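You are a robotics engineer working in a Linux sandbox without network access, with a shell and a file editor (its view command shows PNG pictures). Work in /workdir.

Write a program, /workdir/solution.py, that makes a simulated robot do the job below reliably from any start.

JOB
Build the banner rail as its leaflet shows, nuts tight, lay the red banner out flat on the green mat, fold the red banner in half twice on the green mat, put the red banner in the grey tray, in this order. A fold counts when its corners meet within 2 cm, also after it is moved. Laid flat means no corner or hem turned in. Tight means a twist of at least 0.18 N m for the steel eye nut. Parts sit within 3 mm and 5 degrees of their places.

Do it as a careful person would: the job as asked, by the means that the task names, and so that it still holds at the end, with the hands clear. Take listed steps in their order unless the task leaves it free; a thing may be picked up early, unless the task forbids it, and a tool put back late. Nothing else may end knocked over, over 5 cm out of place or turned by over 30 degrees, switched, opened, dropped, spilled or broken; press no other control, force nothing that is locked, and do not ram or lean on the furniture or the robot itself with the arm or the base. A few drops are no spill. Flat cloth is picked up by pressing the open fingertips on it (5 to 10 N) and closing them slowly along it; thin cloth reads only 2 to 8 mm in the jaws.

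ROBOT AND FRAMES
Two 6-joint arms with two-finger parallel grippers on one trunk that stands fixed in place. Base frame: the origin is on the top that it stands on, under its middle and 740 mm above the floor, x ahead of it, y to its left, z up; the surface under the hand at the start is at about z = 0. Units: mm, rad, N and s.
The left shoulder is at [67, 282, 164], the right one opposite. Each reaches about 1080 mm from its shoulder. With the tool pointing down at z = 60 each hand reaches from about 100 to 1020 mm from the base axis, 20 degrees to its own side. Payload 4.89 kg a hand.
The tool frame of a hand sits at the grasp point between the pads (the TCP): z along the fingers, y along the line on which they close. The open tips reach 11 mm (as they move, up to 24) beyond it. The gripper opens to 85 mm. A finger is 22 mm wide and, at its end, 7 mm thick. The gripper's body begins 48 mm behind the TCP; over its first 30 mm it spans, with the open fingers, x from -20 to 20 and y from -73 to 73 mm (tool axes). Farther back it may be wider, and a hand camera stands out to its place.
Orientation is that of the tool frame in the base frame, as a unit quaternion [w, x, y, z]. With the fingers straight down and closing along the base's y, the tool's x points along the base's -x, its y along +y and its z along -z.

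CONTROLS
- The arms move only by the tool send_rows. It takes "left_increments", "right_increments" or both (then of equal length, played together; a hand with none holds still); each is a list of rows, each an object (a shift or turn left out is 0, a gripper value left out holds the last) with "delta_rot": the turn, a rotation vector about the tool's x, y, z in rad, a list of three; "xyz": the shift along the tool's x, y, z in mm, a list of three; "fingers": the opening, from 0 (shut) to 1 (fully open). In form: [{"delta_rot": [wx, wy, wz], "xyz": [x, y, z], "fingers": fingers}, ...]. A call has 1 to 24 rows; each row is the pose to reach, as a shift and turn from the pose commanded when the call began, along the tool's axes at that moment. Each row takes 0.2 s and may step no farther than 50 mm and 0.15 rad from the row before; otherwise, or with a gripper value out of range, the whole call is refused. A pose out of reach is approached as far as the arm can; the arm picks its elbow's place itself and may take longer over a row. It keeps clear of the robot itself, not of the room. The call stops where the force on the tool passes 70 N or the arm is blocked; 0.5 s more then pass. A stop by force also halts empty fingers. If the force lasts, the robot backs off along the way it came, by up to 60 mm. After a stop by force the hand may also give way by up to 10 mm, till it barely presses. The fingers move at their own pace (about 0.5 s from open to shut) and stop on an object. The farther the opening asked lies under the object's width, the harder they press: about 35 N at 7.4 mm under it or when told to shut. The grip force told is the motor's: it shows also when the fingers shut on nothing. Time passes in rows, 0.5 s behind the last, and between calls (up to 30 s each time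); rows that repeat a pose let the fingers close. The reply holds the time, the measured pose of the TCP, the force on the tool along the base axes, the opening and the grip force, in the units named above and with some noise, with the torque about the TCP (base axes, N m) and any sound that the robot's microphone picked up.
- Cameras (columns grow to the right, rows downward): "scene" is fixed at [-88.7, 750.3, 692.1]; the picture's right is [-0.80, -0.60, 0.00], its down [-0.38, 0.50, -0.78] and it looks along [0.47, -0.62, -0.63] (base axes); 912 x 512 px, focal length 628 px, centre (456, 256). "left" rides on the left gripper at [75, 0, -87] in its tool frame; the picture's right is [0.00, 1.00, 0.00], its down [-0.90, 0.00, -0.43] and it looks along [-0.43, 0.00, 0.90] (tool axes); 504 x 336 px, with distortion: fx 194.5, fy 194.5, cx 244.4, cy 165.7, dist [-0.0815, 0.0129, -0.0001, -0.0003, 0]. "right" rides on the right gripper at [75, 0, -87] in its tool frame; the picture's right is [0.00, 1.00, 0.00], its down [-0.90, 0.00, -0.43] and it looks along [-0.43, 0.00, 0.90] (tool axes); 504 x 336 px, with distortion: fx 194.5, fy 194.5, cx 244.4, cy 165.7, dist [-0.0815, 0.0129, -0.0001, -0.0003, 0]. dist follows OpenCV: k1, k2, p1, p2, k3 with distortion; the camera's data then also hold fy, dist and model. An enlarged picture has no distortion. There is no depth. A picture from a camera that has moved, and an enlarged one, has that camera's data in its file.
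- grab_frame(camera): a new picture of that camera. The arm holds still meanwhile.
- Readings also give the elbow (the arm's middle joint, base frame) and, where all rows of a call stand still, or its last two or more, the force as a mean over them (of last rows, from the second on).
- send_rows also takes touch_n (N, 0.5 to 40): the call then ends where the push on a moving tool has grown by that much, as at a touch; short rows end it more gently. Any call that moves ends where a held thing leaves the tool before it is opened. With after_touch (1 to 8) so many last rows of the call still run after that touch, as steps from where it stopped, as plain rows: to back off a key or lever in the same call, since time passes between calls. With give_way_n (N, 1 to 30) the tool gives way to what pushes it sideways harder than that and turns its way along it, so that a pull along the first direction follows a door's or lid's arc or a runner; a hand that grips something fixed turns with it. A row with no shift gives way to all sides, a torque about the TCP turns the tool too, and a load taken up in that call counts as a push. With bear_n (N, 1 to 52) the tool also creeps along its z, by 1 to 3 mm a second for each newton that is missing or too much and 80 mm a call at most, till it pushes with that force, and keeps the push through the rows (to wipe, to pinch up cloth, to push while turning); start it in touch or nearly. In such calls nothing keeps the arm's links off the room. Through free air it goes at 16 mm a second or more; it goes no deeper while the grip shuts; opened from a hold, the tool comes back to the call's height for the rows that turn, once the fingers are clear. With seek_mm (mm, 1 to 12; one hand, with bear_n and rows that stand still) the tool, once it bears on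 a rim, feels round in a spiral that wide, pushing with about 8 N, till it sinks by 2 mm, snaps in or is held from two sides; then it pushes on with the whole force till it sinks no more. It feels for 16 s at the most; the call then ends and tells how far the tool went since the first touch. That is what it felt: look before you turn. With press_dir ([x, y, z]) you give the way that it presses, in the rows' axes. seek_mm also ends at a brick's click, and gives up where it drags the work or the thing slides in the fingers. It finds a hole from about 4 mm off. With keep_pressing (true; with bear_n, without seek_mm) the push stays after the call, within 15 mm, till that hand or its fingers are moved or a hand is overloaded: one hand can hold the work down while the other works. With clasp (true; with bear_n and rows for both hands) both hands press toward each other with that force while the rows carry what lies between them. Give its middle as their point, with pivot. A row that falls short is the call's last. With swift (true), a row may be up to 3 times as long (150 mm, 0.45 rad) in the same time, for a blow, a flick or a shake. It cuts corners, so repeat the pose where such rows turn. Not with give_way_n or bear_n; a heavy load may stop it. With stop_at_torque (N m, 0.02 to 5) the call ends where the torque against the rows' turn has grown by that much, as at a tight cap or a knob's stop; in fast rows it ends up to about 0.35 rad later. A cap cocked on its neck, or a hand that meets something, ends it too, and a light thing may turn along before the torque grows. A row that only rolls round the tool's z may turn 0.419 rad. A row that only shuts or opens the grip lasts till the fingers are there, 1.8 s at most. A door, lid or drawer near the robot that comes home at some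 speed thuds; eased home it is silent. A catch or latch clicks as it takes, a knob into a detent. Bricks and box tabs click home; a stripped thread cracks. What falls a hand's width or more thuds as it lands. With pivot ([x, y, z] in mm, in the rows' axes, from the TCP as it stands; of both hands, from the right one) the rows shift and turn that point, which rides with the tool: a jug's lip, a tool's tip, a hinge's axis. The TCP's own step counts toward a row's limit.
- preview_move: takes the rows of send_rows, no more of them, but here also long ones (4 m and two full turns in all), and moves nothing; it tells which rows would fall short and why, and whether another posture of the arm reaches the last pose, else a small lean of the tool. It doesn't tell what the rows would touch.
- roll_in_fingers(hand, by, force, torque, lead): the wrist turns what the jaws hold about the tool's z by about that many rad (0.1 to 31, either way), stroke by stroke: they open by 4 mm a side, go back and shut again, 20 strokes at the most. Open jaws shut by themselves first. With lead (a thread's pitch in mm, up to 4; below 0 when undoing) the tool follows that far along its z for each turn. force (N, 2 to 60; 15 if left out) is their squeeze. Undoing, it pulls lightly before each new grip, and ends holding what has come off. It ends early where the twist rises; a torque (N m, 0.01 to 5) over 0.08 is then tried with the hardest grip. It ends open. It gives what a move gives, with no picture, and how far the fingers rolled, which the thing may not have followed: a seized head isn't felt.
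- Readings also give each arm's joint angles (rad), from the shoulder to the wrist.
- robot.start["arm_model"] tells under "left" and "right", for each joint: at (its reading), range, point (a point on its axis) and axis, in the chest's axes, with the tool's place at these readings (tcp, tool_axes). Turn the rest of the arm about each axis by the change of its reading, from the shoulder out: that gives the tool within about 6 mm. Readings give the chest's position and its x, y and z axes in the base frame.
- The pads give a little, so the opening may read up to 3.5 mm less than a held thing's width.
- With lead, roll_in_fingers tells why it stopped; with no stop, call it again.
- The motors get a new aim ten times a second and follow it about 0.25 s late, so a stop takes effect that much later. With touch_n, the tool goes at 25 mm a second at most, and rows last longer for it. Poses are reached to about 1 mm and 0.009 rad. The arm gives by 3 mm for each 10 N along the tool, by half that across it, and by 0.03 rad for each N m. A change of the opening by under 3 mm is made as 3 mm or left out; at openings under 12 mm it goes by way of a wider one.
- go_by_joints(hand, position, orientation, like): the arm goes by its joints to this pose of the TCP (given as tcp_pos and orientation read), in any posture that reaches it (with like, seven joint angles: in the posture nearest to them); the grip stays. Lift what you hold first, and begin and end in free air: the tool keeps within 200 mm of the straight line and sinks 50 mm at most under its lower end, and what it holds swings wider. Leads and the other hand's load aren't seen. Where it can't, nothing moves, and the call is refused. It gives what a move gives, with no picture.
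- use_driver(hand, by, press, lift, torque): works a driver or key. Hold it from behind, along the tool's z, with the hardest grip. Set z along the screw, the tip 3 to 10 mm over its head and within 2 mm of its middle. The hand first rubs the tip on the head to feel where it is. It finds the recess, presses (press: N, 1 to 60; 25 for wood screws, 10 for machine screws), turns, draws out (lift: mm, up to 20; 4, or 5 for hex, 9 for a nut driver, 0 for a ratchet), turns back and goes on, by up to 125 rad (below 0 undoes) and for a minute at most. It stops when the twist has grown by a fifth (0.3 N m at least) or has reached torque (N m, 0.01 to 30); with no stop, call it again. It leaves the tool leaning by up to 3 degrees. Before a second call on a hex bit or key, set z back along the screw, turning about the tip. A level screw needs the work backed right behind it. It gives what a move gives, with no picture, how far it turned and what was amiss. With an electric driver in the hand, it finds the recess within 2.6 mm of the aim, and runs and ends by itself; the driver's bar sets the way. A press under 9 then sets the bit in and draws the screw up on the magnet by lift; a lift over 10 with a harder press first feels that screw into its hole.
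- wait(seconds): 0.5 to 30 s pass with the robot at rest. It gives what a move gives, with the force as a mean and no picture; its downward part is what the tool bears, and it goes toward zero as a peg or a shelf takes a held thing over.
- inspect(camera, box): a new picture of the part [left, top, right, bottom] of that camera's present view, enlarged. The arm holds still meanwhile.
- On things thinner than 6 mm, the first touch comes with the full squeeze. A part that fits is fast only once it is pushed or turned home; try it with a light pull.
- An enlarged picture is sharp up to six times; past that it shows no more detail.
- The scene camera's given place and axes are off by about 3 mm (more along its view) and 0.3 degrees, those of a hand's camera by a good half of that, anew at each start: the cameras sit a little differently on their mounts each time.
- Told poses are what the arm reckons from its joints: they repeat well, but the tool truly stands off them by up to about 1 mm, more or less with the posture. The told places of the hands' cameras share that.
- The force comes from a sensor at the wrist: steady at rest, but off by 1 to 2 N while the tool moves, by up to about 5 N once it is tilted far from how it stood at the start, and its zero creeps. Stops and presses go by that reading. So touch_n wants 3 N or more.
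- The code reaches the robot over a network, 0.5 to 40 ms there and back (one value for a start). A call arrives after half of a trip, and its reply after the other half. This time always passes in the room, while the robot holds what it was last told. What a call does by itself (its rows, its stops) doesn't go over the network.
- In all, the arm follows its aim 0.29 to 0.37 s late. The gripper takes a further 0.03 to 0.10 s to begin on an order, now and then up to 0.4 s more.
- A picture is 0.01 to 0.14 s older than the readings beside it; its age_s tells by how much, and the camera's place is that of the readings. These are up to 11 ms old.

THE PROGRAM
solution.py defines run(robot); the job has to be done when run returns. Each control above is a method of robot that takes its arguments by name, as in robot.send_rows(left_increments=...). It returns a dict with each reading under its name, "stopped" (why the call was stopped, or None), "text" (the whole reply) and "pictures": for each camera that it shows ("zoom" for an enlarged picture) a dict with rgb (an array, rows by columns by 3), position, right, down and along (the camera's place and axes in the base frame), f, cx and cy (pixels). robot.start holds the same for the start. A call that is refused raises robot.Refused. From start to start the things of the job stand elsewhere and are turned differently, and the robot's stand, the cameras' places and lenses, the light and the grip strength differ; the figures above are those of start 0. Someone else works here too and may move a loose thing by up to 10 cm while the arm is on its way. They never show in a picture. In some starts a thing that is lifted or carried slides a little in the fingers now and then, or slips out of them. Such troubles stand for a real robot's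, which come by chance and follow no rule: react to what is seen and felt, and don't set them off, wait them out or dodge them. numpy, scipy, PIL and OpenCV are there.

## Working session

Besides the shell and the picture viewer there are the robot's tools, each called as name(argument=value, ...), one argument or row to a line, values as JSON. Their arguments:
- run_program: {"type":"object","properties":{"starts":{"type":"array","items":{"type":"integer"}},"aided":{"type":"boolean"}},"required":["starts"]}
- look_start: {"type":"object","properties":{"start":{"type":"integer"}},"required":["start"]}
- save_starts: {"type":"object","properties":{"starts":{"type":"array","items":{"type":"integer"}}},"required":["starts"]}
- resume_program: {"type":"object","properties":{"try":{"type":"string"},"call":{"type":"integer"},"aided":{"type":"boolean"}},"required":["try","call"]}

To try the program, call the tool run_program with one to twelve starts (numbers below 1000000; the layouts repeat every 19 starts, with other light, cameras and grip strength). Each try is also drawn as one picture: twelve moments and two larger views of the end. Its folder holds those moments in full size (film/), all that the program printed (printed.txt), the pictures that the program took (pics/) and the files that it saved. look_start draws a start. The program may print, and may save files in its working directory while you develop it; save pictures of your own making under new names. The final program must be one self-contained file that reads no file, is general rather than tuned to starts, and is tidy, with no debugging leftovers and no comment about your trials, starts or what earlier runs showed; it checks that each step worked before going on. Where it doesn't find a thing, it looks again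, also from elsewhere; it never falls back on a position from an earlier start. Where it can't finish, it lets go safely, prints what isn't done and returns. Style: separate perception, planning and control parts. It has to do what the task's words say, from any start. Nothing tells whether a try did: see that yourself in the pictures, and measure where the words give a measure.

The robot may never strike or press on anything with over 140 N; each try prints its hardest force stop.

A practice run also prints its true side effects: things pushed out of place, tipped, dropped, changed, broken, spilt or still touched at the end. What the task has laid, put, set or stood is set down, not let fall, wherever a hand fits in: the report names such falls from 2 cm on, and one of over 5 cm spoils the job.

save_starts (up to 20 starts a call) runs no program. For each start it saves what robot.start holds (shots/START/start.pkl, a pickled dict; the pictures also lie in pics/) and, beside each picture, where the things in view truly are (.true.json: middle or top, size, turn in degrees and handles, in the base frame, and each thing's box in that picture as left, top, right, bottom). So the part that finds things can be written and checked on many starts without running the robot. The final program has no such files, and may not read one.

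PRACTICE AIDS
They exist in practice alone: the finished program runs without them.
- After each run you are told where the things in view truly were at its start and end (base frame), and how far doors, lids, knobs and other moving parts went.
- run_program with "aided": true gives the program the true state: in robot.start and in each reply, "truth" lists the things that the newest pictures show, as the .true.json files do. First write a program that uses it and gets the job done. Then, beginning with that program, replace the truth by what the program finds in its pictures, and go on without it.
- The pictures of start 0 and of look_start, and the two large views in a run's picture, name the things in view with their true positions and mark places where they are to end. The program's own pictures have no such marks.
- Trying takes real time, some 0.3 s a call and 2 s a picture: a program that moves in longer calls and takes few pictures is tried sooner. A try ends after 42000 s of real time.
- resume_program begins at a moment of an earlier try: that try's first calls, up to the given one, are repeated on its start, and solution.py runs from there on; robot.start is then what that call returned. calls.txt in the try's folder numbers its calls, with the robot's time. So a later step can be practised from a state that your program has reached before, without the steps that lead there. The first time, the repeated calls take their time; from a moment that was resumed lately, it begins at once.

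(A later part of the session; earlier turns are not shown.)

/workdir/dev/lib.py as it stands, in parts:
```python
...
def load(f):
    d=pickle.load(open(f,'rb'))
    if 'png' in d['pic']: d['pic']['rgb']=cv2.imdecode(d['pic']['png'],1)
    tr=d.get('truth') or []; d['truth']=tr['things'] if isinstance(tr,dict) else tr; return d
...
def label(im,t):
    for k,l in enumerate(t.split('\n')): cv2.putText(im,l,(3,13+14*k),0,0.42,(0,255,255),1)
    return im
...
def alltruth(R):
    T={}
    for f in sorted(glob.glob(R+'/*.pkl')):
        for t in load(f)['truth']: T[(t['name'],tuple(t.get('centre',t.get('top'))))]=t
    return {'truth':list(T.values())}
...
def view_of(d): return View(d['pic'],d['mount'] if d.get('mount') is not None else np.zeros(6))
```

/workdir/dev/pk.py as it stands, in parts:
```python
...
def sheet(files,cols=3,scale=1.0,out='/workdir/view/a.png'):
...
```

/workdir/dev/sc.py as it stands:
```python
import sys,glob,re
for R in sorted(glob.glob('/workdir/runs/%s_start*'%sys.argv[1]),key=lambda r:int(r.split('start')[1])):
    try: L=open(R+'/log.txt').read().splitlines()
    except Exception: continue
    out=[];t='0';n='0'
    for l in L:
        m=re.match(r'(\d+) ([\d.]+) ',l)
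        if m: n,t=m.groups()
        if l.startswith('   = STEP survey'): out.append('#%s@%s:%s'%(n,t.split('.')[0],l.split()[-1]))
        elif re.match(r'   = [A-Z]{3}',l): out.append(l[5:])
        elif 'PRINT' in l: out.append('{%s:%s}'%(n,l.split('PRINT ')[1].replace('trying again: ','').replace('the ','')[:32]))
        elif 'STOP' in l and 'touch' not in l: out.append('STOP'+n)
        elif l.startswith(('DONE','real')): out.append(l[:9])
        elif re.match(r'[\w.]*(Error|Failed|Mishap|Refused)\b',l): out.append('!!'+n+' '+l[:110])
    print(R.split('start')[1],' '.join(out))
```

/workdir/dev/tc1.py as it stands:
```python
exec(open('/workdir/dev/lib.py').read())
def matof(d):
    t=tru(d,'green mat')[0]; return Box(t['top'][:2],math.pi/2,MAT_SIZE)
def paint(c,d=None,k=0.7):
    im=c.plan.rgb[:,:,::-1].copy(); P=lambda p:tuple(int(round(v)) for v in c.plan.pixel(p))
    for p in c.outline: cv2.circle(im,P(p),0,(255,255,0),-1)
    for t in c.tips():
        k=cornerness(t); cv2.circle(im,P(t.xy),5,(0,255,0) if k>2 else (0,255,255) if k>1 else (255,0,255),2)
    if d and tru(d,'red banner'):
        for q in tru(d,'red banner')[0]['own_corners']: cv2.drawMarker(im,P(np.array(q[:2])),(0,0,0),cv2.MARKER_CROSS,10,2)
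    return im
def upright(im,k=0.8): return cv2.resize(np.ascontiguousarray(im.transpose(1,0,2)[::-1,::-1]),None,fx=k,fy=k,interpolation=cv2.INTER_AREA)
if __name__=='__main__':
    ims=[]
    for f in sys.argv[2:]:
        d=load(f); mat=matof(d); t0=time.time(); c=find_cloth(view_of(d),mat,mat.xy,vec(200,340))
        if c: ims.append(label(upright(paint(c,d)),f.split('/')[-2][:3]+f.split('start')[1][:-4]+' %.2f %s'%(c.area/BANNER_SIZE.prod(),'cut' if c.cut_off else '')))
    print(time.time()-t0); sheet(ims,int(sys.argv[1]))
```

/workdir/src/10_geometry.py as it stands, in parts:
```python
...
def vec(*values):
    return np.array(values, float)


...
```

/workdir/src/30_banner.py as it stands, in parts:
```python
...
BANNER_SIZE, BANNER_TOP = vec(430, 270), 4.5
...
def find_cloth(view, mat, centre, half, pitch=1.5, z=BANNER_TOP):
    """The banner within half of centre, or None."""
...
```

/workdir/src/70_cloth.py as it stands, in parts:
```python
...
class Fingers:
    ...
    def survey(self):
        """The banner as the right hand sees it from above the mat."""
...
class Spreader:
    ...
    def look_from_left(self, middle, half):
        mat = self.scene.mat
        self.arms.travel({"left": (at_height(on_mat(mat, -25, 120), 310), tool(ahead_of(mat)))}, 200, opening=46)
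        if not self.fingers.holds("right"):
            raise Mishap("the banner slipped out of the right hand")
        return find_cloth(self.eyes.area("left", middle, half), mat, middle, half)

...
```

run_program(
  starts=[7,8,9,10,11,12,13,14,15,16,17,18],
  aided=true,
)

```text
start 7: the program ran to its end; ended at 231 s after 142 calls; force stops 0; side effects: none; picture: runs/023_start7/film.png
truly, at the start (base frame, mm): black clamp strip middle [291.0, 327.0, 5.0], turned -10.0 degrees; white nylon spacer middle [506.0, 321.0, 5.0], turned -42.0 degrees; white nylon spacer middle [386.0, 446.0, 5.0], turned -62.0 degrees; steel eye nut middle [317.0, 457.0, 8.0], turned -10.0 degrees; steel eye nut middle [453.0, 474.0, 8.0], turned 43.0 degrees; red banner middle [330.0, -58.0, 24.0], its own corners [[265.0, -158.0, 4.0], [351.0, -159.0, 4.0], [498.0, -65.0, 10.0], [323.0, 27.0, 30.0]], 23% lying open; green mat top [372.0, -100.0, 3.0], turned -90.0 degrees; grey tray top [389.0, -511.0, 4.0], turned -88.0 degrees; banner rail leaflet middle [644.0, 200.0, 133.0], turned -90.0 degrees; banner rail middle [372.0, 235.0, 29.0], turned 0.0 degrees
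truly, at the end (base frame, mm): black clamp strip middle [291.0, 327.0, 5.0], turned -10.0 degrees; white nylon spacer middle [506.0, 321.0, 5.0], turned -42.0 degrees; white nylon spacer middle [386.0, 446.0, 5.0], turned -62.0 degrees; steel eye nut middle [317.0, 457.0, 8.0], turned -10.0 degrees; steel eye nut middle [453.0, 474.0, 8.0], turned 43.0 degrees; red banner middle [423.0, -85.0, 7.0], its own corners [[452.0, -334.0, 4.0], [332.0, -182.0, 24.0], [496.0, 157.0, 13.0], [279.0, 27.0, 4.0]], 62% lying open; green mat top [372.0, -100.0, 3.0], turned -90.0 degrees; grey tray top [389.0, -511.0, 4.0], turned -88.0 degrees; banner rail middle [372.0, 235.0, 29.0], turned 0.0 degrees; banner rail leaflet middle [644.0, 200.0, 133.0], turned -90.0 degrees

start 8: the program ran to its end; ended at 231 s after 137 calls; force stops 0; side effects: banner is still touched; picture: runs/023_start8/film.png
truly, at the start (base frame, mm): black clamp strip middle [250.0, 261.0, 5.0], turned 8.0 degrees; white nylon spacer middle [67.0, 291.0, 5.0], turned 27.0 degrees; white nylon spacer middle [261.0, 424.0, 5.0], turned 77.0 degrees; steel eye nut middle [275.0, 364.0, 8.0], turned -162.0 degrees; steel eye nut middle [355.0, 340.0, 8.0], turned 119.0 degrees; red banner middle [389.0, -202.0, 25.0], its own corners [[265.0, -253.0, 4.0], [371.0, -257.0, 4.0], [490.0, -324.0, 4.0], [447.0, -146.0, 5.0]], 25% lying open; green mat top [322.0, -150.0, 3.0], turned -90.0 degrees; grey tray top [380.0, -557.0, 4.0], turned -87.0 degrees; banner rail leaflet middle [594.0, 150.0, 133.0], turned -90.0 degrees
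truly, at the end (base frame, mm): black clamp strip middle [250.0, 261.0, 5.0], turned 8.0 degrees; white nylon spacer middle [261.0, 424.0, 5.0], turned 77.0 degrees; steel eye nut middle [275.0, 364.0, 8.0], turned -162.0 degrees; steel eye nut middle [355.0, 340.0, 8.0], turned 119.0 degrees; red banner middle [333.0, -212.0, 18.0], its own corners [[324.0, -434.0, 3.0], [356.0, -249.0, 5.0], [359.0, -66.0, 4.0], [305.0, -43.0, 4.0]], 27% lying open; green mat top [322.0, -150.0, 3.0], turned -90.0 degrees; banner rail middle [322.0, 185.0, 29.0], turned 0.0 degrees; banner rail leaflet middle [594.0, 150.0, 133.0], turned -90.0 degrees

start 9: the program ran to its end; ended at 230 s after 147 calls; force stops 0; side effects: banner is still touched; picture: runs/023_start9/film.png
truly, at the start (base frame, mm): black clamp strip middle [335.0, 309.0, 5.0], turned 5.0 degrees; white nylon spacer middle [228.0, 432.0, 5.0], turned 68.0 degrees; white nylon spacer middle [340.0, 411.0, 5.0], turned 73.0 degrees; steel eye nut middle [478.0, 378.0, 8.0], turned -180.0 degrees; steel eye nut middle [388.0, 449.0, 8.0], turned -36.0 degrees; red banner middle [359.0, -37.0, 25.0], its own corners [[294.0, -137.0, 4.0], [380.0, -95.0, 4.0], [520.0, -39.0, 22.0], [330.0, -47.0, 69.0]], 22% lying open; green mat top [372.0, -100.0, 3.0], turned -90.0 degrees; grey tray top [382.0, -515.0, 4.0], turned -91.0 degrees; banner rail leaflet middle [644.0, 200.0, 133.0], turned -90.0 degrees; banner rail middle [372.0, 235.0, 29.0], turned 0.0 degrees
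truly, at the end (base frame, mm): black clamp strip middle [335.0, 309.0, 5.0], turned 5.0 degrees; steel eye nut middle [478.0, 378.0, 8.0], turned -180.0 degrees; red banner middle [170.0, -63.0, 201.0], its own corners [[216.0, 119.0, 281.0], [172.0, 140.0, 79.0], [218.0, -259.0, 89.0], [214.0, -242.0, 293.0]], 24% lying open; green mat top [372.0, -100.0, 3.0], turned -90.0 degrees; grey tray top [382.0, -515.0, 4.0], turned -91.0 degrees; banner rail middle [372.0, 235.0, 29.0], turned 0.0 degrees

start 10: the program ran to its end; ended at 231 s after 136 calls; force stops 0; side effects: banner is still touched; picture: runs/023_start10/film.png
truly, at the start (base frame, mm): black clamp strip middle [373.0, 311.0, 5.0], turned -3.0 degrees; white nylon spacer middle [296.0, 388.0, 5.0], turned -124.0 degrees; white nylon spacer middle [523.0, 387.0, 5.0], turned 88.0 degrees; steel eye nut middle [79.0, 264.0, 8.0], turned -94.0 degrees; steel eye nut middle [383.0, 373.0, 8.0], turned -99.0 degrees; red banner middle [320.0, -47.0, 24.0], its own corners [[256.0, -169.0, 4.0], [353.0, -109.0, 8.0], [435.0, -65.0, 4.0], [280.0, 10.0, 51.0]], 22% lying open; green mat top [372.0, -100.0, 3.0], turned -90.0 degrees; grey tray top [331.0, -548.0, 4.0], turned -96.0 degrees; banner rail leaflet middle [646.0, 218.0, 133.0], turned -89.0 degrees; banner rail middle [372.0, 235.0, 29.0], turned 0.0 degrees
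truly, at the end (base frame, mm): black clamp strip middle [373.0, 311.0, 5.0], turned -3.0 degrees; white nylon spacer middle [296.0, 388.0, 5.0], turned -124.0 degrees; white nylon spacer middle [523.0, 387.0, 5.0], turned 88.0 degrees; steel eye nut middle [79.0, 264.0, 8.0], turned -94.0 degrees; steel eye nut middle [383.0, 373.0, 8.0], turned -99.0 degrees; red banner middle [448.0, -71.0, 10.0], its own corners [[389.0, 92.0, 4.0], [363.0, 23.0, 4.0], [483.0, -304.0, 11.0], [385.0, -138.0, 8.0]], 47% lying open; green mat top [372.0, -100.0, 3.0], turned -90.0 degrees; grey tray middle [331.0, -548.0, 18.0], turned -96.0 degrees; banner rail middle [372.0, 235.0, 29.0], turned 0.0 degrees; banner rail leaflet middle [646.0, 218.0, 133.0], turned -89.0 degrees

start 11: the program ran to its end; ended at 231 s after 141 calls; force stops 0; side effects: banner is still touched; picture: runs/023_start11/film.png
truly, at the start (base frame, mm): black clamp strip middle [342.0, 320.0, 5.0], turned 4.0 degrees; white nylon spacer middle [219.0, 421.0, 5.0], turned -105.0 degrees; white nylon spacer middle [376.0, 406.0, 5.0], turned -48.0 degrees; steel eye nut middle [328.0, 385.0, 8.0], turned 74.0 degrees; steel eye nut middle [450.0, 418.0, 8.0], turned -160.0 degrees; red banner middle [399.0, -164.0, 27.0], its own corners [[323.0, -252.0, 4.0], [410.0, -221.0, 4.0], [537.0, -193.0, 4.0], [370.0, -95.0, 33.0]], 21% lying open; green mat top [372.0, -100.0, 3.0], turned -90.0 degrees; grey tray top [443.0, -546.0, 4.0], turned -91.0 degrees; banner rail leaflet middle [644.0, 200.0, 133.0], turned -90.0 degrees; banner rail middle [372.0, 235.0, 29.0], turned 0.0 degrees
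truly, at the end (base frame, mm): black clamp strip middle [342.0, 320.0, 5.0], turned 4.0 degrees; white nylon spacer middle [219.0, 421.0, 5.0], turned -105.0 degrees; white nylon spacer middle [376.0, 406.0, 5.0], turned -48.0 degrees; steel eye nut middle [328.0, 385.0, 8.0], turned 74.0 degrees; steel eye nut middle [450.0, 418.0, 8.0], turned -160.0 degrees; red banner middle [335.0, -131.0, 18.0], its own corners [[312.0, 121.0, 9.0], [381.0, -24.0, 5.0], [383.0, -343.0, 44.0], [380.0, -231.0, 14.0]], 52% lying open; grey tray middle [443.0, -546.0, 18.0], turned -91.0 degrees; banner rail middle [372.0, 235.0, 29.0], turned 0.0 degrees; banner rail leaflet middle [644.0, 200.0, 133.0], turned -90.0 degrees

start 12: the program ran to its end; ended at 122 s after 79 calls; force stops 0; side effects: none; picture: runs/023_start12/film.png
truly, at the start (base frame, mm): black clamp strip middle [364.0, 271.0, 5.0], turned -1.0 degrees; white nylon spacer middle [446.0, 372.0, 5.0], turned 63.0 degrees; white nylon spacer middle [176.0, 391.0, 5.0], turned -85.0 degrees; steel eye nut middle [37.0, 172.0, 8.0], turned -7.0 degrees; steel eye nut middle [375.0, 348.0, 8.0], turned 125.0 degrees; red banner middle [367.0, -94.0, 25.0], its own corners [[288.0, -198.0, 4.0], [391.0, -157.0, 4.0], [525.0, -120.0, 6.0], [369.0, -22.0, 29.0]], 23% lying open; green mat top [372.0, -150.0, 3.0], turned -90.0 degrees; grey tray top [401.0, -581.0, 4.0], turned -84.0 degrees; banner rail leaflet middle [644.0, 150.0, 133.0], turned -90.0 degrees; banner rail middle [372.0, 185.0, 29.0], turned 0.0 degrees
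truly, at the end (base frame, mm): black clamp strip middle [364.0, 271.0, 5.0], turned -1.0 degrees; white nylon spacer middle [446.0, 372.0, 5.0], turned 63.0 degrees; white nylon spacer middle [176.0, 391.0, 5.0], turned -85.0 degrees; steel eye nut middle [37.0, 172.0, 8.0], turned -7.0 degrees; steel eye nut middle [375.0, 348.0, 8.0], turned 125.0 degrees; red banner middle [406.0, -630.0, 8.0], its own corners [[305.0, -564.0, 7.0], [305.0, -561.0, 8.0], [301.0, -578.0, 11.0], [298.0, -575.0, 5.0]], 25% lying open; green mat top [372.0, -150.0, 3.0], turned -90.0 degrees; grey tray top [404.0, -616.0, 4.0], turned -84.0 degrees; banner rail middle [372.0, 185.0, 29.0], turned 0.0 degrees; grey tray middle [404.0, -616.0, 18.0], turned -84.0 degrees; banner rail leaflet middle [644.0, 150.0, 133.0], turned -90.0 degrees

start 13: the program ran to its end; ended at 104 s after 87 calls; force stops 0; side effects: none; picture: runs/023_start13/film.png
truly, at the start (base frame, mm): black clamp strip middle [297.0, 254.0, 5.0], turned 179.0 degrees; white nylon spacer middle [365.0, 319.0, 5.0], turned 155.0 degrees; white nylon spacer middle [40.0, 226.0, 5.0], turned -77.0 degrees; steel eye nut middle [259.0, 411.0, 8.0], turned 128.0 degrees; steel eye nut middle [90.0, 282.0, 8.0], turned 79.0 degrees; red banner middle [314.0, -169.0, 24.0], its own corners [[216.0, -249.0, 4.0], [309.0, -219.0, 4.0], [466.0, -239.0, 4.0], [333.0, -106.0, 39.0]], 24% lying open; green mat top [322.0, -150.0, 3.0], turned -90.0 degrees; grey tray top [319.0, -582.0, 4.0], turned -82.0 degrees; banner rail leaflet middle [594.0, 150.0, 133.0], turned -90.0 degrees; banner rail middle [322.0, 185.0, 29.0], turned 0.0 degrees
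truly, at the end (base frame, mm): black clamp strip middle [297.0, 254.0, 5.0], turned 179.0 degrees; white nylon spacer middle [365.0, 319.0, 5.0], turned 155.0 degrees; white nylon spacer middle [40.0, 226.0, 5.0], turned -77.0 degrees; steel eye nut middle [259.0, 411.0, 8.0], turned 128.0 degrees; steel eye nut middle [90.0, 282.0, 8.0], turned 79.0 degrees; red banner middle [309.0, -108.0, 4.0], its own corners [[441.0, 115.0, 4.0], [171.0, 101.0, 4.0], [172.0, -327.0, 5.0], [429.0, -300.0, 4.0]], 98% lying open; green mat top [322.0, -150.0, 3.0], turned -90.0 degrees; grey tray top [319.0, -582.0, 4.0], turned -82.0 degrees; banner rail middle [322.0, 185.0, 29.0], turned 0.0 degrees; grey tray middle [319.0, -582.0, 18.0], turned -82.0 degrees; banner rail leaflet middle [594.0, 150.0, 133.0], turned -90.0 degrees

start 14: the program ran to its end; ended at 145 s after 112 calls; force stops 0; side effects: none; picture: runs/023_start14/film.png
truly, at the start (base frame, mm): black clamp strip middle [323.0, 244.0, 5.0], turned -1.0 degrees; white nylon spacer middle [51.0, 286.0, 5.0], turned 14.0 degrees; white nylon spacer middle [378.0, 402.0, 5.0], turned -44.0 degrees; steel eye nut middle [282.0, 403.0, 8.0], turned 101.0 degrees; steel eye nut middle [423.0, 355.0, 8.0], turned 171.0 degrees; red banner middle [326.0, -177.0, 23.0], its own corners [[211.0, -254.0, 4.0], [317.0, -257.0, 4.0], [479.0, -253.0, 4.0], [343.0, -102.0, 4.0]], 31% lying open; green mat top [322.0, -150.0, 3.0], turned -90.0 degrees; grey tray top [358.0, -594.0, 4.0], turned -96.0 degrees; banner rail leaflet middle [594.0, 150.0, 133.0], turned -90.0 degrees; banner rail middle [322.0, 185.0, 29.0], turned 0.0 degrees
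truly, at the end (base frame, mm): black clamp strip middle [323.0, 244.0, 5.0], turned -1.0 degrees; white nylon spacer middle [51.0, 286.0, 5.0], turned 14.0 degrees; white nylon spacer middle [378.0, 402.0, 5.0], turned -44.0 degrees; steel eye nut middle [282.0, 403.0, 8.0], turned 101.0 degrees; steel eye nut middle [423.0, 355.0, 8.0], turned 171.0 degrees; red banner middle [298.0, -111.0, 5.0], its own corners [[429.0, 110.0, 4.0], [174.0, 102.0, 5.0], [164.0, -334.0, 4.0], [374.0, -286.0, 4.0]], 96% lying open; grey tray top [358.0, -594.0, 4.0], turned -96.0 degrees; banner rail middle [322.0, 185.0, 29.0], turned 0.0 degrees; banner rail leaflet middle [594.0, 150.0, 133.0], turned -90.0 degrees; grey tray middle [358.0, -594.0, 18.0], turned -96.0 degrees

start 15: the program ran to its end; ended at 150 s after 91 calls; force stops 0; side effects: none; picture: runs/023_start15/film.png
truly, at the start (base frame, mm): black clamp strip middle [300.0, 312.0, 5.0], turned 5.0 degrees; white nylon spacer middle [300.0, 430.0, 5.0], turned 51.0 degrees; white nylon spacer middle [259.0, 398.0, 5.0], turned -105.0 degrees; steel eye nut middle [380.0, 442.0, 8.0], turned -59.0 degrees; steel eye nut middle [477.0, 400.0, 8.0], turned 154.0 degrees; red banner middle [340.0, -57.0, 23.0], its own corners [[254.0, -171.0, 4.0], [360.0, -141.0, 4.0], [504.0, -59.0, 4.0], [342.0, 12.0, 29.0]], 24% lying open; green mat top [372.0, -100.0, 3.0], turned -90.0 degrees; grey tray top [465.0, -526.0, 4.0], turned -78.0 degrees; banner rail leaflet middle [644.0, 200.0, 133.0], turned -90.0 degrees; banner rail middle [372.0, 235.0, 29.0], turned 0.0 degrees
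truly, at the end (base frame, mm): black clamp strip middle [300.0, 312.0, 5.0], turned 5.0 degrees; white nylon spacer middle [300.0, 430.0, 5.0], turned 51.0 degrees; white nylon spacer middle [259.0, 398.0, 5.0], turned -105.0 degrees; steel eye nut middle [380.0, 442.0, 8.0], turned -59.0 degrees; steel eye nut middle [477.0, 400.0, 8.0], turned 154.0 degrees; red banner middle [475.0, -547.0, 15.0], its own corners [[421.0, -448.0, 45.0], [426.0, -418.0, 44.0], [338.0, -557.0, 7.0], [367.0, -542.0, 5.0]], 34% lying open; green mat top [372.0, -100.0, 3.0], turned -90.0 degrees; grey tray top [473.0, -560.0, 4.0], turned -78.0 degrees; banner rail middle [372.0, 235.0, 29.0], turned 0.0 degrees; grey tray middle [473.0, -560.0, 18.0], turned -78.0 degrees; banner rail leaflet middle [644.0, 200.0, 133.0], turned -90.0 degrees

start 16: the program ran to its end; ended at 231 s after 148 calls; force stops 0; side effects: banner is still touched; picture: runs/023_start16/film.png
truly, at the start (base frame, mm): black clamp strip middle [372.0, 307.0, 5.0], turned 0.0 degrees; white nylon spacer middle [538.0, 456.0, 5.0], turned -4.0 degrees; steel eye nut middle [387.0, 450.0, 8.0], turned 37.0 degrees; steel eye nut middle [263.0, 356.0, 8.0], turned 108.0 degrees; red banner middle [349.0, -110.0, 24.0], its own corners [[230.0, -148.0, 4.0], [325.0, -173.0, 4.0], [469.0, -217.0, 4.0], [399.0, -54.0, 20.0]], 23% lying open; green mat top [372.0, -100.0, 3.0], turned -90.0 degrees; grey tray top [461.0, -539.0, 4.0], turned -93.0 degrees; banner rail leaflet middle [644.0, 200.0, 133.0], turned -90.0 degrees; banner rail middle [372.0, 235.0, 29.0], turned 0.0 degrees
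truly, at the end (base frame, mm): black clamp strip middle [372.0, 307.0, 5.0], turned 0.0 degrees; white nylon spacer middle [538.0, 456.0, 5.0], turned -4.0 degrees; steel eye nut middle [387.0, 450.0, 8.0], turned 37.0 degrees; red banner middle [291.0, -44.0, 14.0], its own corners [[484.0, 97.0, 4.0], [235.0, 136.0, 4.0], [275.0, -260.0, 19.0], [301.0, -112.0, 7.0]], 50% lying open; green mat top [372.0, -100.0, 3.0], turned -90.0 degrees; grey tray top [461.0, -539.0, 4.0], turned -93.0 degrees; banner rail middle [372.0, 235.0, 29.0], turned 0.0 degrees; banner rail leaflet middle [644.0, 200.0, 133.0], turned -90.0 degrees; grey tray middle [461.0, -539.0, 18.0], turned -93.0 degrees

start 17: the program ran to its end; ended at 135 s after 79 calls; force stops 0; side effects: none; picture: runs/023_start17/film.png
truly, at the start (base frame, mm): black clamp strip middle [303.0, 340.0, 5.0], turned 4.0 degrees; white nylon spacer middle [214.0, 421.0, 5.0], turned 60.0 degrees; white nylon spacer middle [422.0, 392.0, 5.0], turned 169.0 degrees; steel eye nut middle [490.0, 322.0, 8.0], turned 15.0 degrees; steel eye nut middle [407.0, 451.0, 8.0], turned 106.0 degrees; red banner middle [354.0, -109.0, 25.0], its own corners [[235.0, -165.0, 4.0], [343.0, -169.0, 5.0], [484.0, -204.0, 4.0], [401.0, -43.0, 16.0]], 25% lying open; green mat top [372.0, -100.0, 3.0], turned -90.0 degrees; grey tray top [475.0, -522.0, 4.0], turned -70.0 degrees; banner rail leaflet middle [644.0, 200.0, 133.0], turned -90.0 degrees; banner rail middle [372.0, 235.0, 29.0], turned 0.0 degrees
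truly, at the end (base frame, mm): black clamp strip middle [303.0, 340.0, 5.0], turned 4.0 degrees; white nylon spacer middle [214.0, 421.0, 5.0], turned 60.0 degrees; white nylon spacer middle [422.0, 392.0, 5.0], turned 169.0 degrees; steel eye nut middle [490.0, 322.0, 8.0], turned 15.0 degrees; steel eye nut middle [407.0, 451.0, 8.0], turned 106.0 degrees; red banner middle [487.0, -574.0, 9.0], its own corners [[367.0, -549.0, 8.0], [366.0, -551.0, 10.0], [370.0, -569.0, 9.0], [369.0, -550.0, 6.0]], 26% lying open; green mat top [372.0, -100.0, 3.0], turned -90.0 degrees; grey tray top [487.0, -554.0, 4.0], turned -70.0 degrees; banner rail middle [372.0, 235.0, 29.0], turned 0.0 degrees; grey tray middle [487.0, -554.0, 18.0], turned -70.0 degrees; banner rail leaflet middle [644.0, 200.0, 133.0], turned -90.0 degrees

start 18: the program ran to its end; ended at 233 s after 150 calls; force stops 0; side effects: banner is still touched; picture: runs/023_start18/film.png
truly, at the start (base frame, mm): black clamp strip middle [372.0, 307.0, 5.0], turned 0.0 degrees; white nylon spacer middle [449.0, 355.0, 5.0], turned -151.0 degrees; steel eye nut middle [250.0, 361.0, 8.0], turned -32.0 degrees; steel eye nut middle [279.0, 450.0, 8.0], turned 72.0 degrees; red banner middle [447.0, -120.0, 23.0], its own corners [[352.0, -218.0, 4.0], [455.0, -201.0, 4.0], [529.0, -165.0, 4.0], [427.0, 11.0, 4.0]], 28% lying open; green mat top [372.0, -100.0, 3.0], turned -90.0 degrees; grey tray top [329.0, -503.0, 4.0], turned -95.0 degrees; banner rail leaflet middle [644.0, 200.0, 133.0], turned -90.0 degrees; banner rail middle [372.0, 235.0, 29.0], turned 0.0 degrees
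truly, at the end (base frame, mm): black clamp strip middle [372.0, 307.0, 5.0], turned 0.0 degrees; white nylon spacer middle [177.0, 214.0, 5.0], turned -117.0 degrees; white nylon spacer middle [449.0, 355.0, 5.0], turned -151.0 degrees; steel eye nut middle [250.0, 361.0, 8.0], turned -32.0 degrees; steel eye nut middle [279.0, 450.0, 8.0], turned 72.0 degrees; red banner middle [276.0, -23.0, 15.0], its own corners [[260.0, 166.0, 4.0], [426.0, 154.0, 4.0], [303.0, -156.0, 4.0], [185.0, -235.0, 1.0]], 40% lying open; green mat top [372.0, -100.0, 3.0], turned -90.0 degrees; banner rail middle [372.0, 235.0, 29.0], turned 0.0 degrees; banner rail leaflet middle [644.0, 200.0, 133.0], turned -90.0 degrees
```

```bash
cd /workdir; python dev/sc.py 023
```

```text
7 #5@4:0.23 COR1.3 NOOPP #17@25:0.38 COR1.0 NOOPP #30@50:0.37 COR1.1 NOOPP #42@70:0.38 COR1.7 NOOPP #55@94:0.27 COR2.0 OPP NONXT #83@138:0.64 COR2.0 OPP NONXT #112@183:0.63 COR2.0 OPP NONXT #140@228:0.65 !!142 SystemError: dev time limit real 3269
8 #5@3:0.24 COR2.0 OPP NONXT #34@50:0.60 COR1.9 NOOPP #46@70:0.33 COR1.7 NOOPP #58@93:0.31 COR0.5 NOOPP #70@115:0.37 COR0.5 OPP NXT-90 #108@179:0.49 COR1.5 NOOPP #120@201:0.34 COR0.1 NOOPP #132@223:0.30 !!137 SystemError: dev time limit real 3037
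9 #5@4:0.23 {14:fingers did not get banner} #16@19:0.23 COR0.7 NOOPP #28@39:0.41 COR1.8 NOOPP #40@60:0.40 COR1.3 OPP NXT0 STOP70 {70:left hand did not get where it w} #73@112:0.50 COR2.0 OPP NONXT #101@157:0.61 COR2.0 OPP NXT-90 #138@217:0.83 !!147 SystemError: dev time limit real 3480
10 #5@4:0.22 COR1.7 NOOPP #17@26:0.39 COR2.0 STOP24 {24:banner slipped out of right hand} #26@39:0.34 COR2.0 NOOPP #38@61:0.26 COR1.0 NOOPP #51@85:0.41 COR2.0 NOOPP #63@106:0.37 COR2.0 NOOPP #75@129:0.40 COR2.0 OPP NXT0 #113@191:0.95 COR2.0 OPP !!136 SystemError: dev time limit real 3766
11 #5@3:0.21 COR1.2 NOOPP #17@26:0.26 COR1.2 NOOPP #30@47:0.43 COR1.2 NOOPP #42@69:0.49 COR2.0 NOOPP #54@91:0.40 COR2.0 OPP NXT0 #93@153:1.02 HEM+1 #106@174:0.96 HEM-1 #120@196:1.02 HEM+1 #133@216:0.93 COR1.7 !!141 SystemError: dev time limit real 3351
12 #5@3:0.23 COR2.0 OPP NXT0 #43@64:1.03 FLAT #54@83:0.53 FOLD1 #64@101:0.27 FOLD2 DONE real 1920
13 #5@3:0.24 COR2.0 OPP NXT0 {42:left hand did not get where it w} {44:left hand did not get where it w} {46:left hand did not get where it w} {48:left hand did not get where it w} {50:left hand did not get where it w} {52:left hand did not get where it w} {54:left hand did not get where it w} {56:left hand did not get where it w} {58:left hand did not get where it w} {60:left hand did not get where it w} {62:left hand did not get where it w} {64:left hand did not get where it w} {66:left hand did not get where it w} {68:left hand did not get where it w} {70:left hand did not get where it w} {72:left hand did not get where it w} {74:left hand did not get where it w} {76:left hand did not get where it w} {78:left hand did not get where it w} {80:left hand did not get where it w} {82:left hand did not get where it w} {84:left hand did not get where it w} {86:left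 hand did not get where it w} real 1248
14 #5@3:0.32 COR2.0 OPP NXT0 #43@65:0.98 HEM+1 #57@86:0.99 HEM-1 {71:left hand did not get where it w} {73:left hand did not get where it w} {75:left hand did not get where it w} {77:left hand did not get where it w} {79:left hand did not get where it w} {81:left hand did not get where it w} {83:left hand did not get where it w} {85:left hand did not get where it w} {87:left hand did not get where it w} {89:left hand did not get where it w} {91:left hand did not get where it w} {93:left hand did not get where it w} {95:left hand did not get where it w} {97:left hand did not get where it w} {99:left hand did not get where it w} {101:left hand did not get where it w} {103:left hand did not get where it w} {105:left hand did not get where it w} {107:left hand did not get where it w} {109:left hand did not get where it w} {111:left hand did not get where it w} real 1670
15 #5@3:0.25 COR2.0 OPP NXT0 #44@65:1.01 {53:fingers did not get banner} #55@80:1.02 FLAT #66@105:0.53 FOLD1 #76@128:0.35 FOLD2 DONE real 2577
16 #5@4:0.23 COR2.0 OPP NONXT #34@51:0.62 COR2.0 OPP NXT-90 #71@111:0.46 COR2.0 OPP NONXT #101@158:0.49 COR1.7 OPP NXT-90 #142@223:0.50 COR0.7 !!148 SystemError: dev time limit real 3418
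17 #5@3:0.25 COR2.0 OPP NXT0 #43@66:1.04 FLAT #54@89:0.54 FOLD1 #64@112:0.28 FOLD2 DONE real 2342
18 #5@3:0.29 COR1.2 NOOPP #18@24:0.35 {27:fingers did not get banner} #29@40:0.35 COR1.9 OPP NXT-90 #67@103:0.46 COR2.0 OPP NXT-90 #106@165:0.43 COR2.0 OPP NXT0 #144@225:0.43 !!150 SystemError: dev time limit real 3347
```

```bash
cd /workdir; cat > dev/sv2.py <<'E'
"""sv2.py RUN starts... : surveys and left looks in order, one row a start"""
exec(open('/workdir/dev/tc1.py').read().split("if __name__")[0])
run=sys.argv[1]; K=float(os.environ.get('K',0.42)); C=int(os.environ.get('C',10)); rows=[]
for s in sys.argv[2:]:
    R='/workdir/runs/%s_start%s'%(run,s); A=alltruth(R); mat=matof(A); ims=[]
    for f in sorted(glob.glob(R+'/*survey.pkl')+glob.glob(R+'/*look_from_left.pkl')):
        d=load(f)
        if d['pic']['f']<200: continue
        c=find_cloth(view_of(d),mat,mat.xy,vec(200,330))
        if c: ims.append(label(upright(paint(c,d),K),s+' '+f.split('/')[-1][:5]+' %.2f'%(c.area/BANNER_SIZE.prod())))
    ims+=[ims[0]*0]*(-len(ims)%C); rows+=ims
sheet(rows,C)
E
C=8 K=0.55 python dev/sv2.py 023 7 8 16 18
```

```text
(no output)
```

View /workdir/view/a.png

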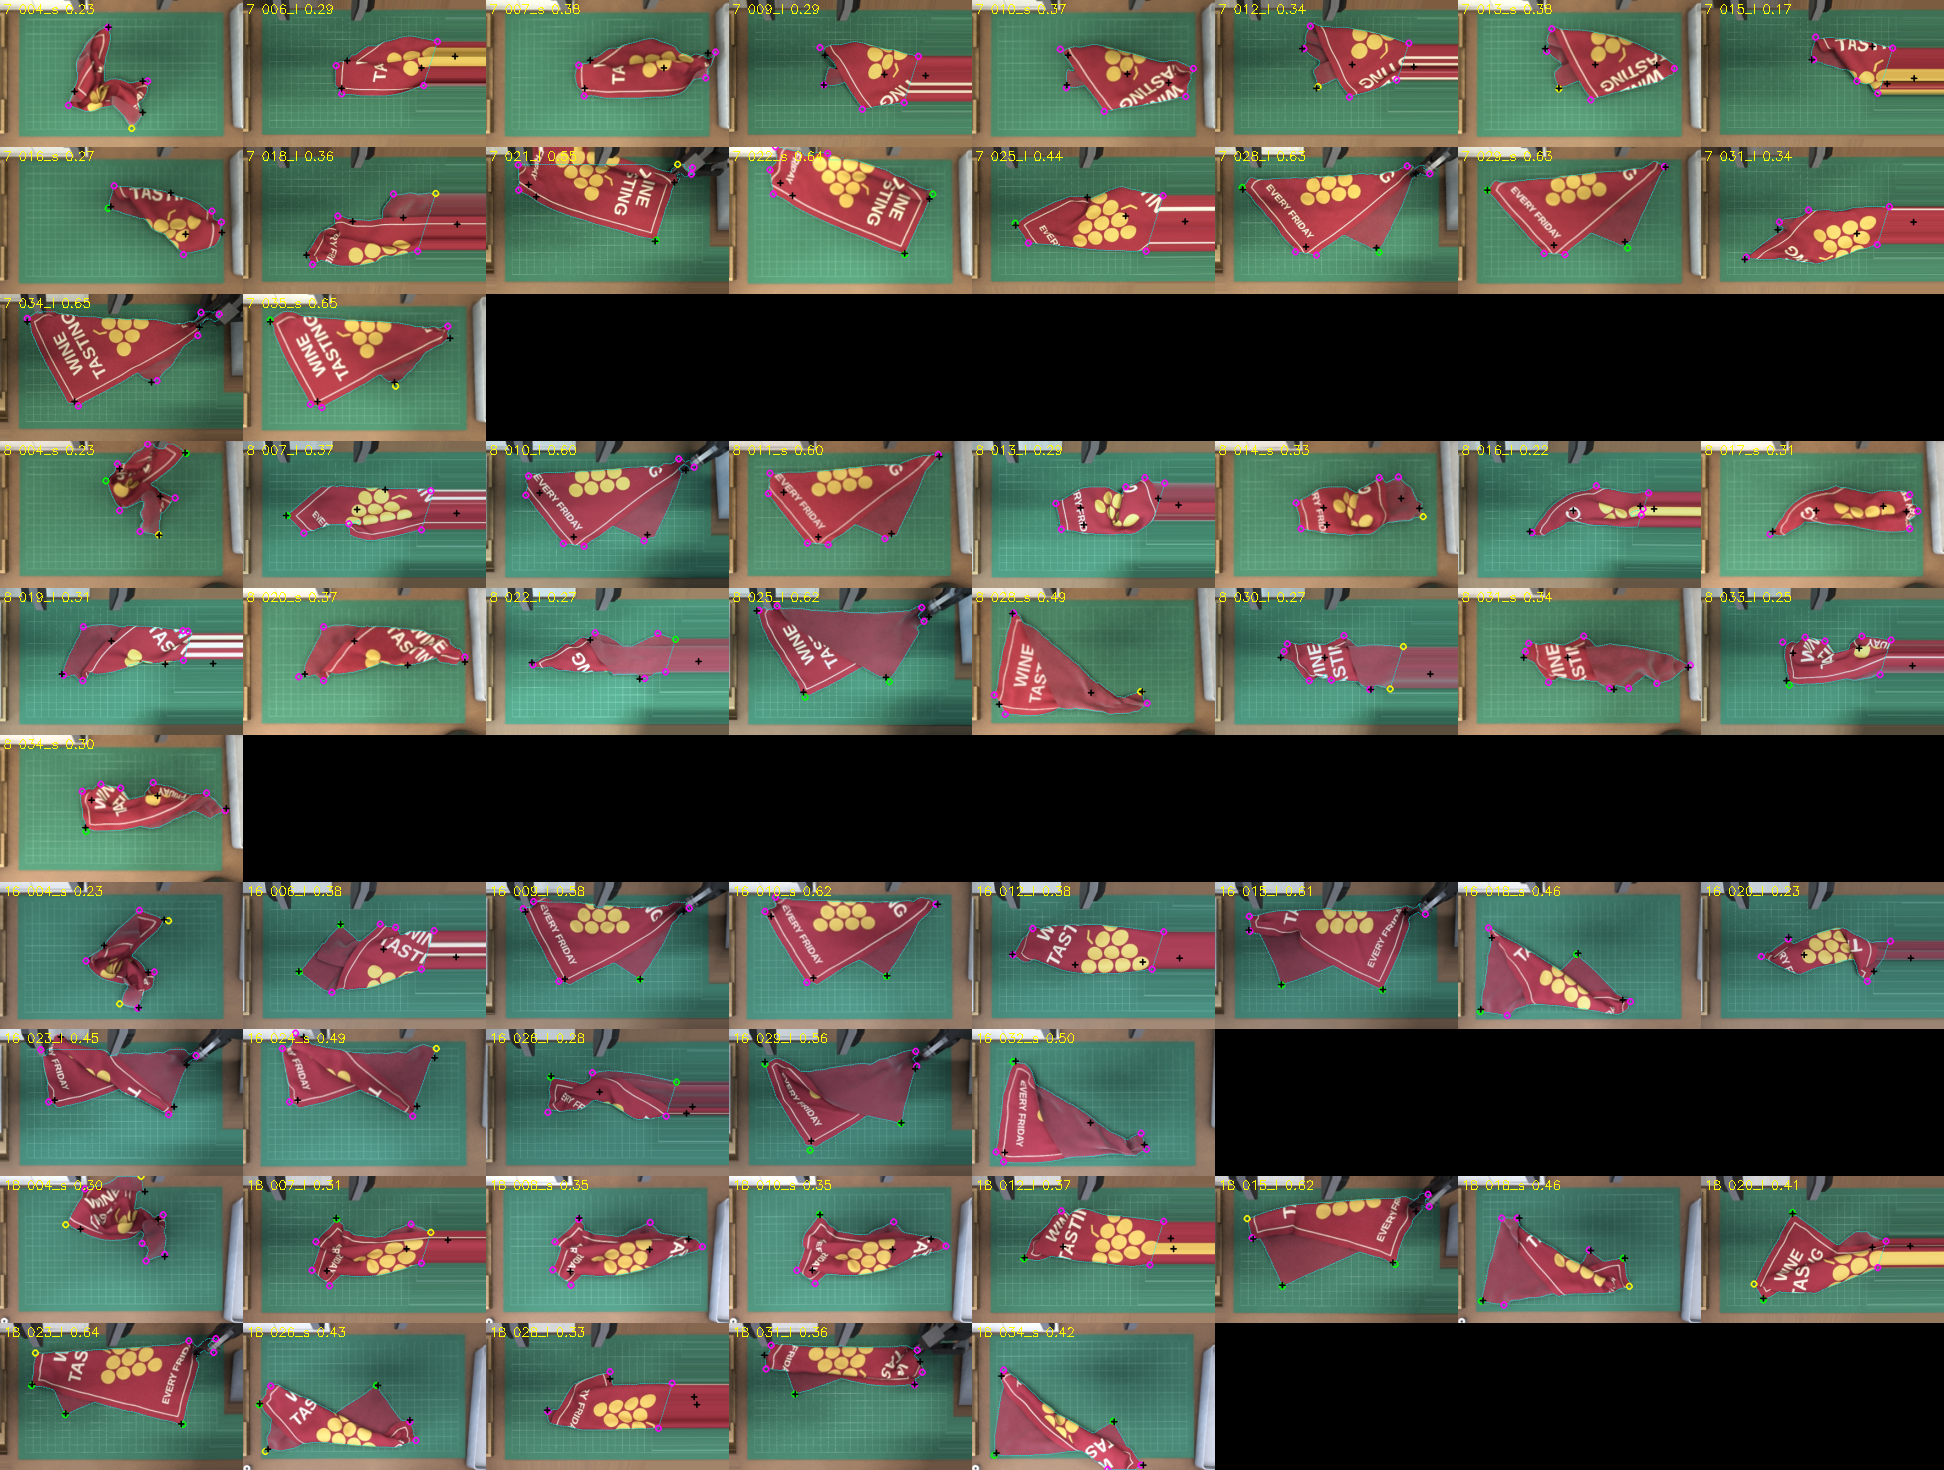

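```bash
cd /workdir; C=8 K=0.55 python dev/sv2.py 023 9 10 11 12 14 15 17
```

```text
(no output)
```

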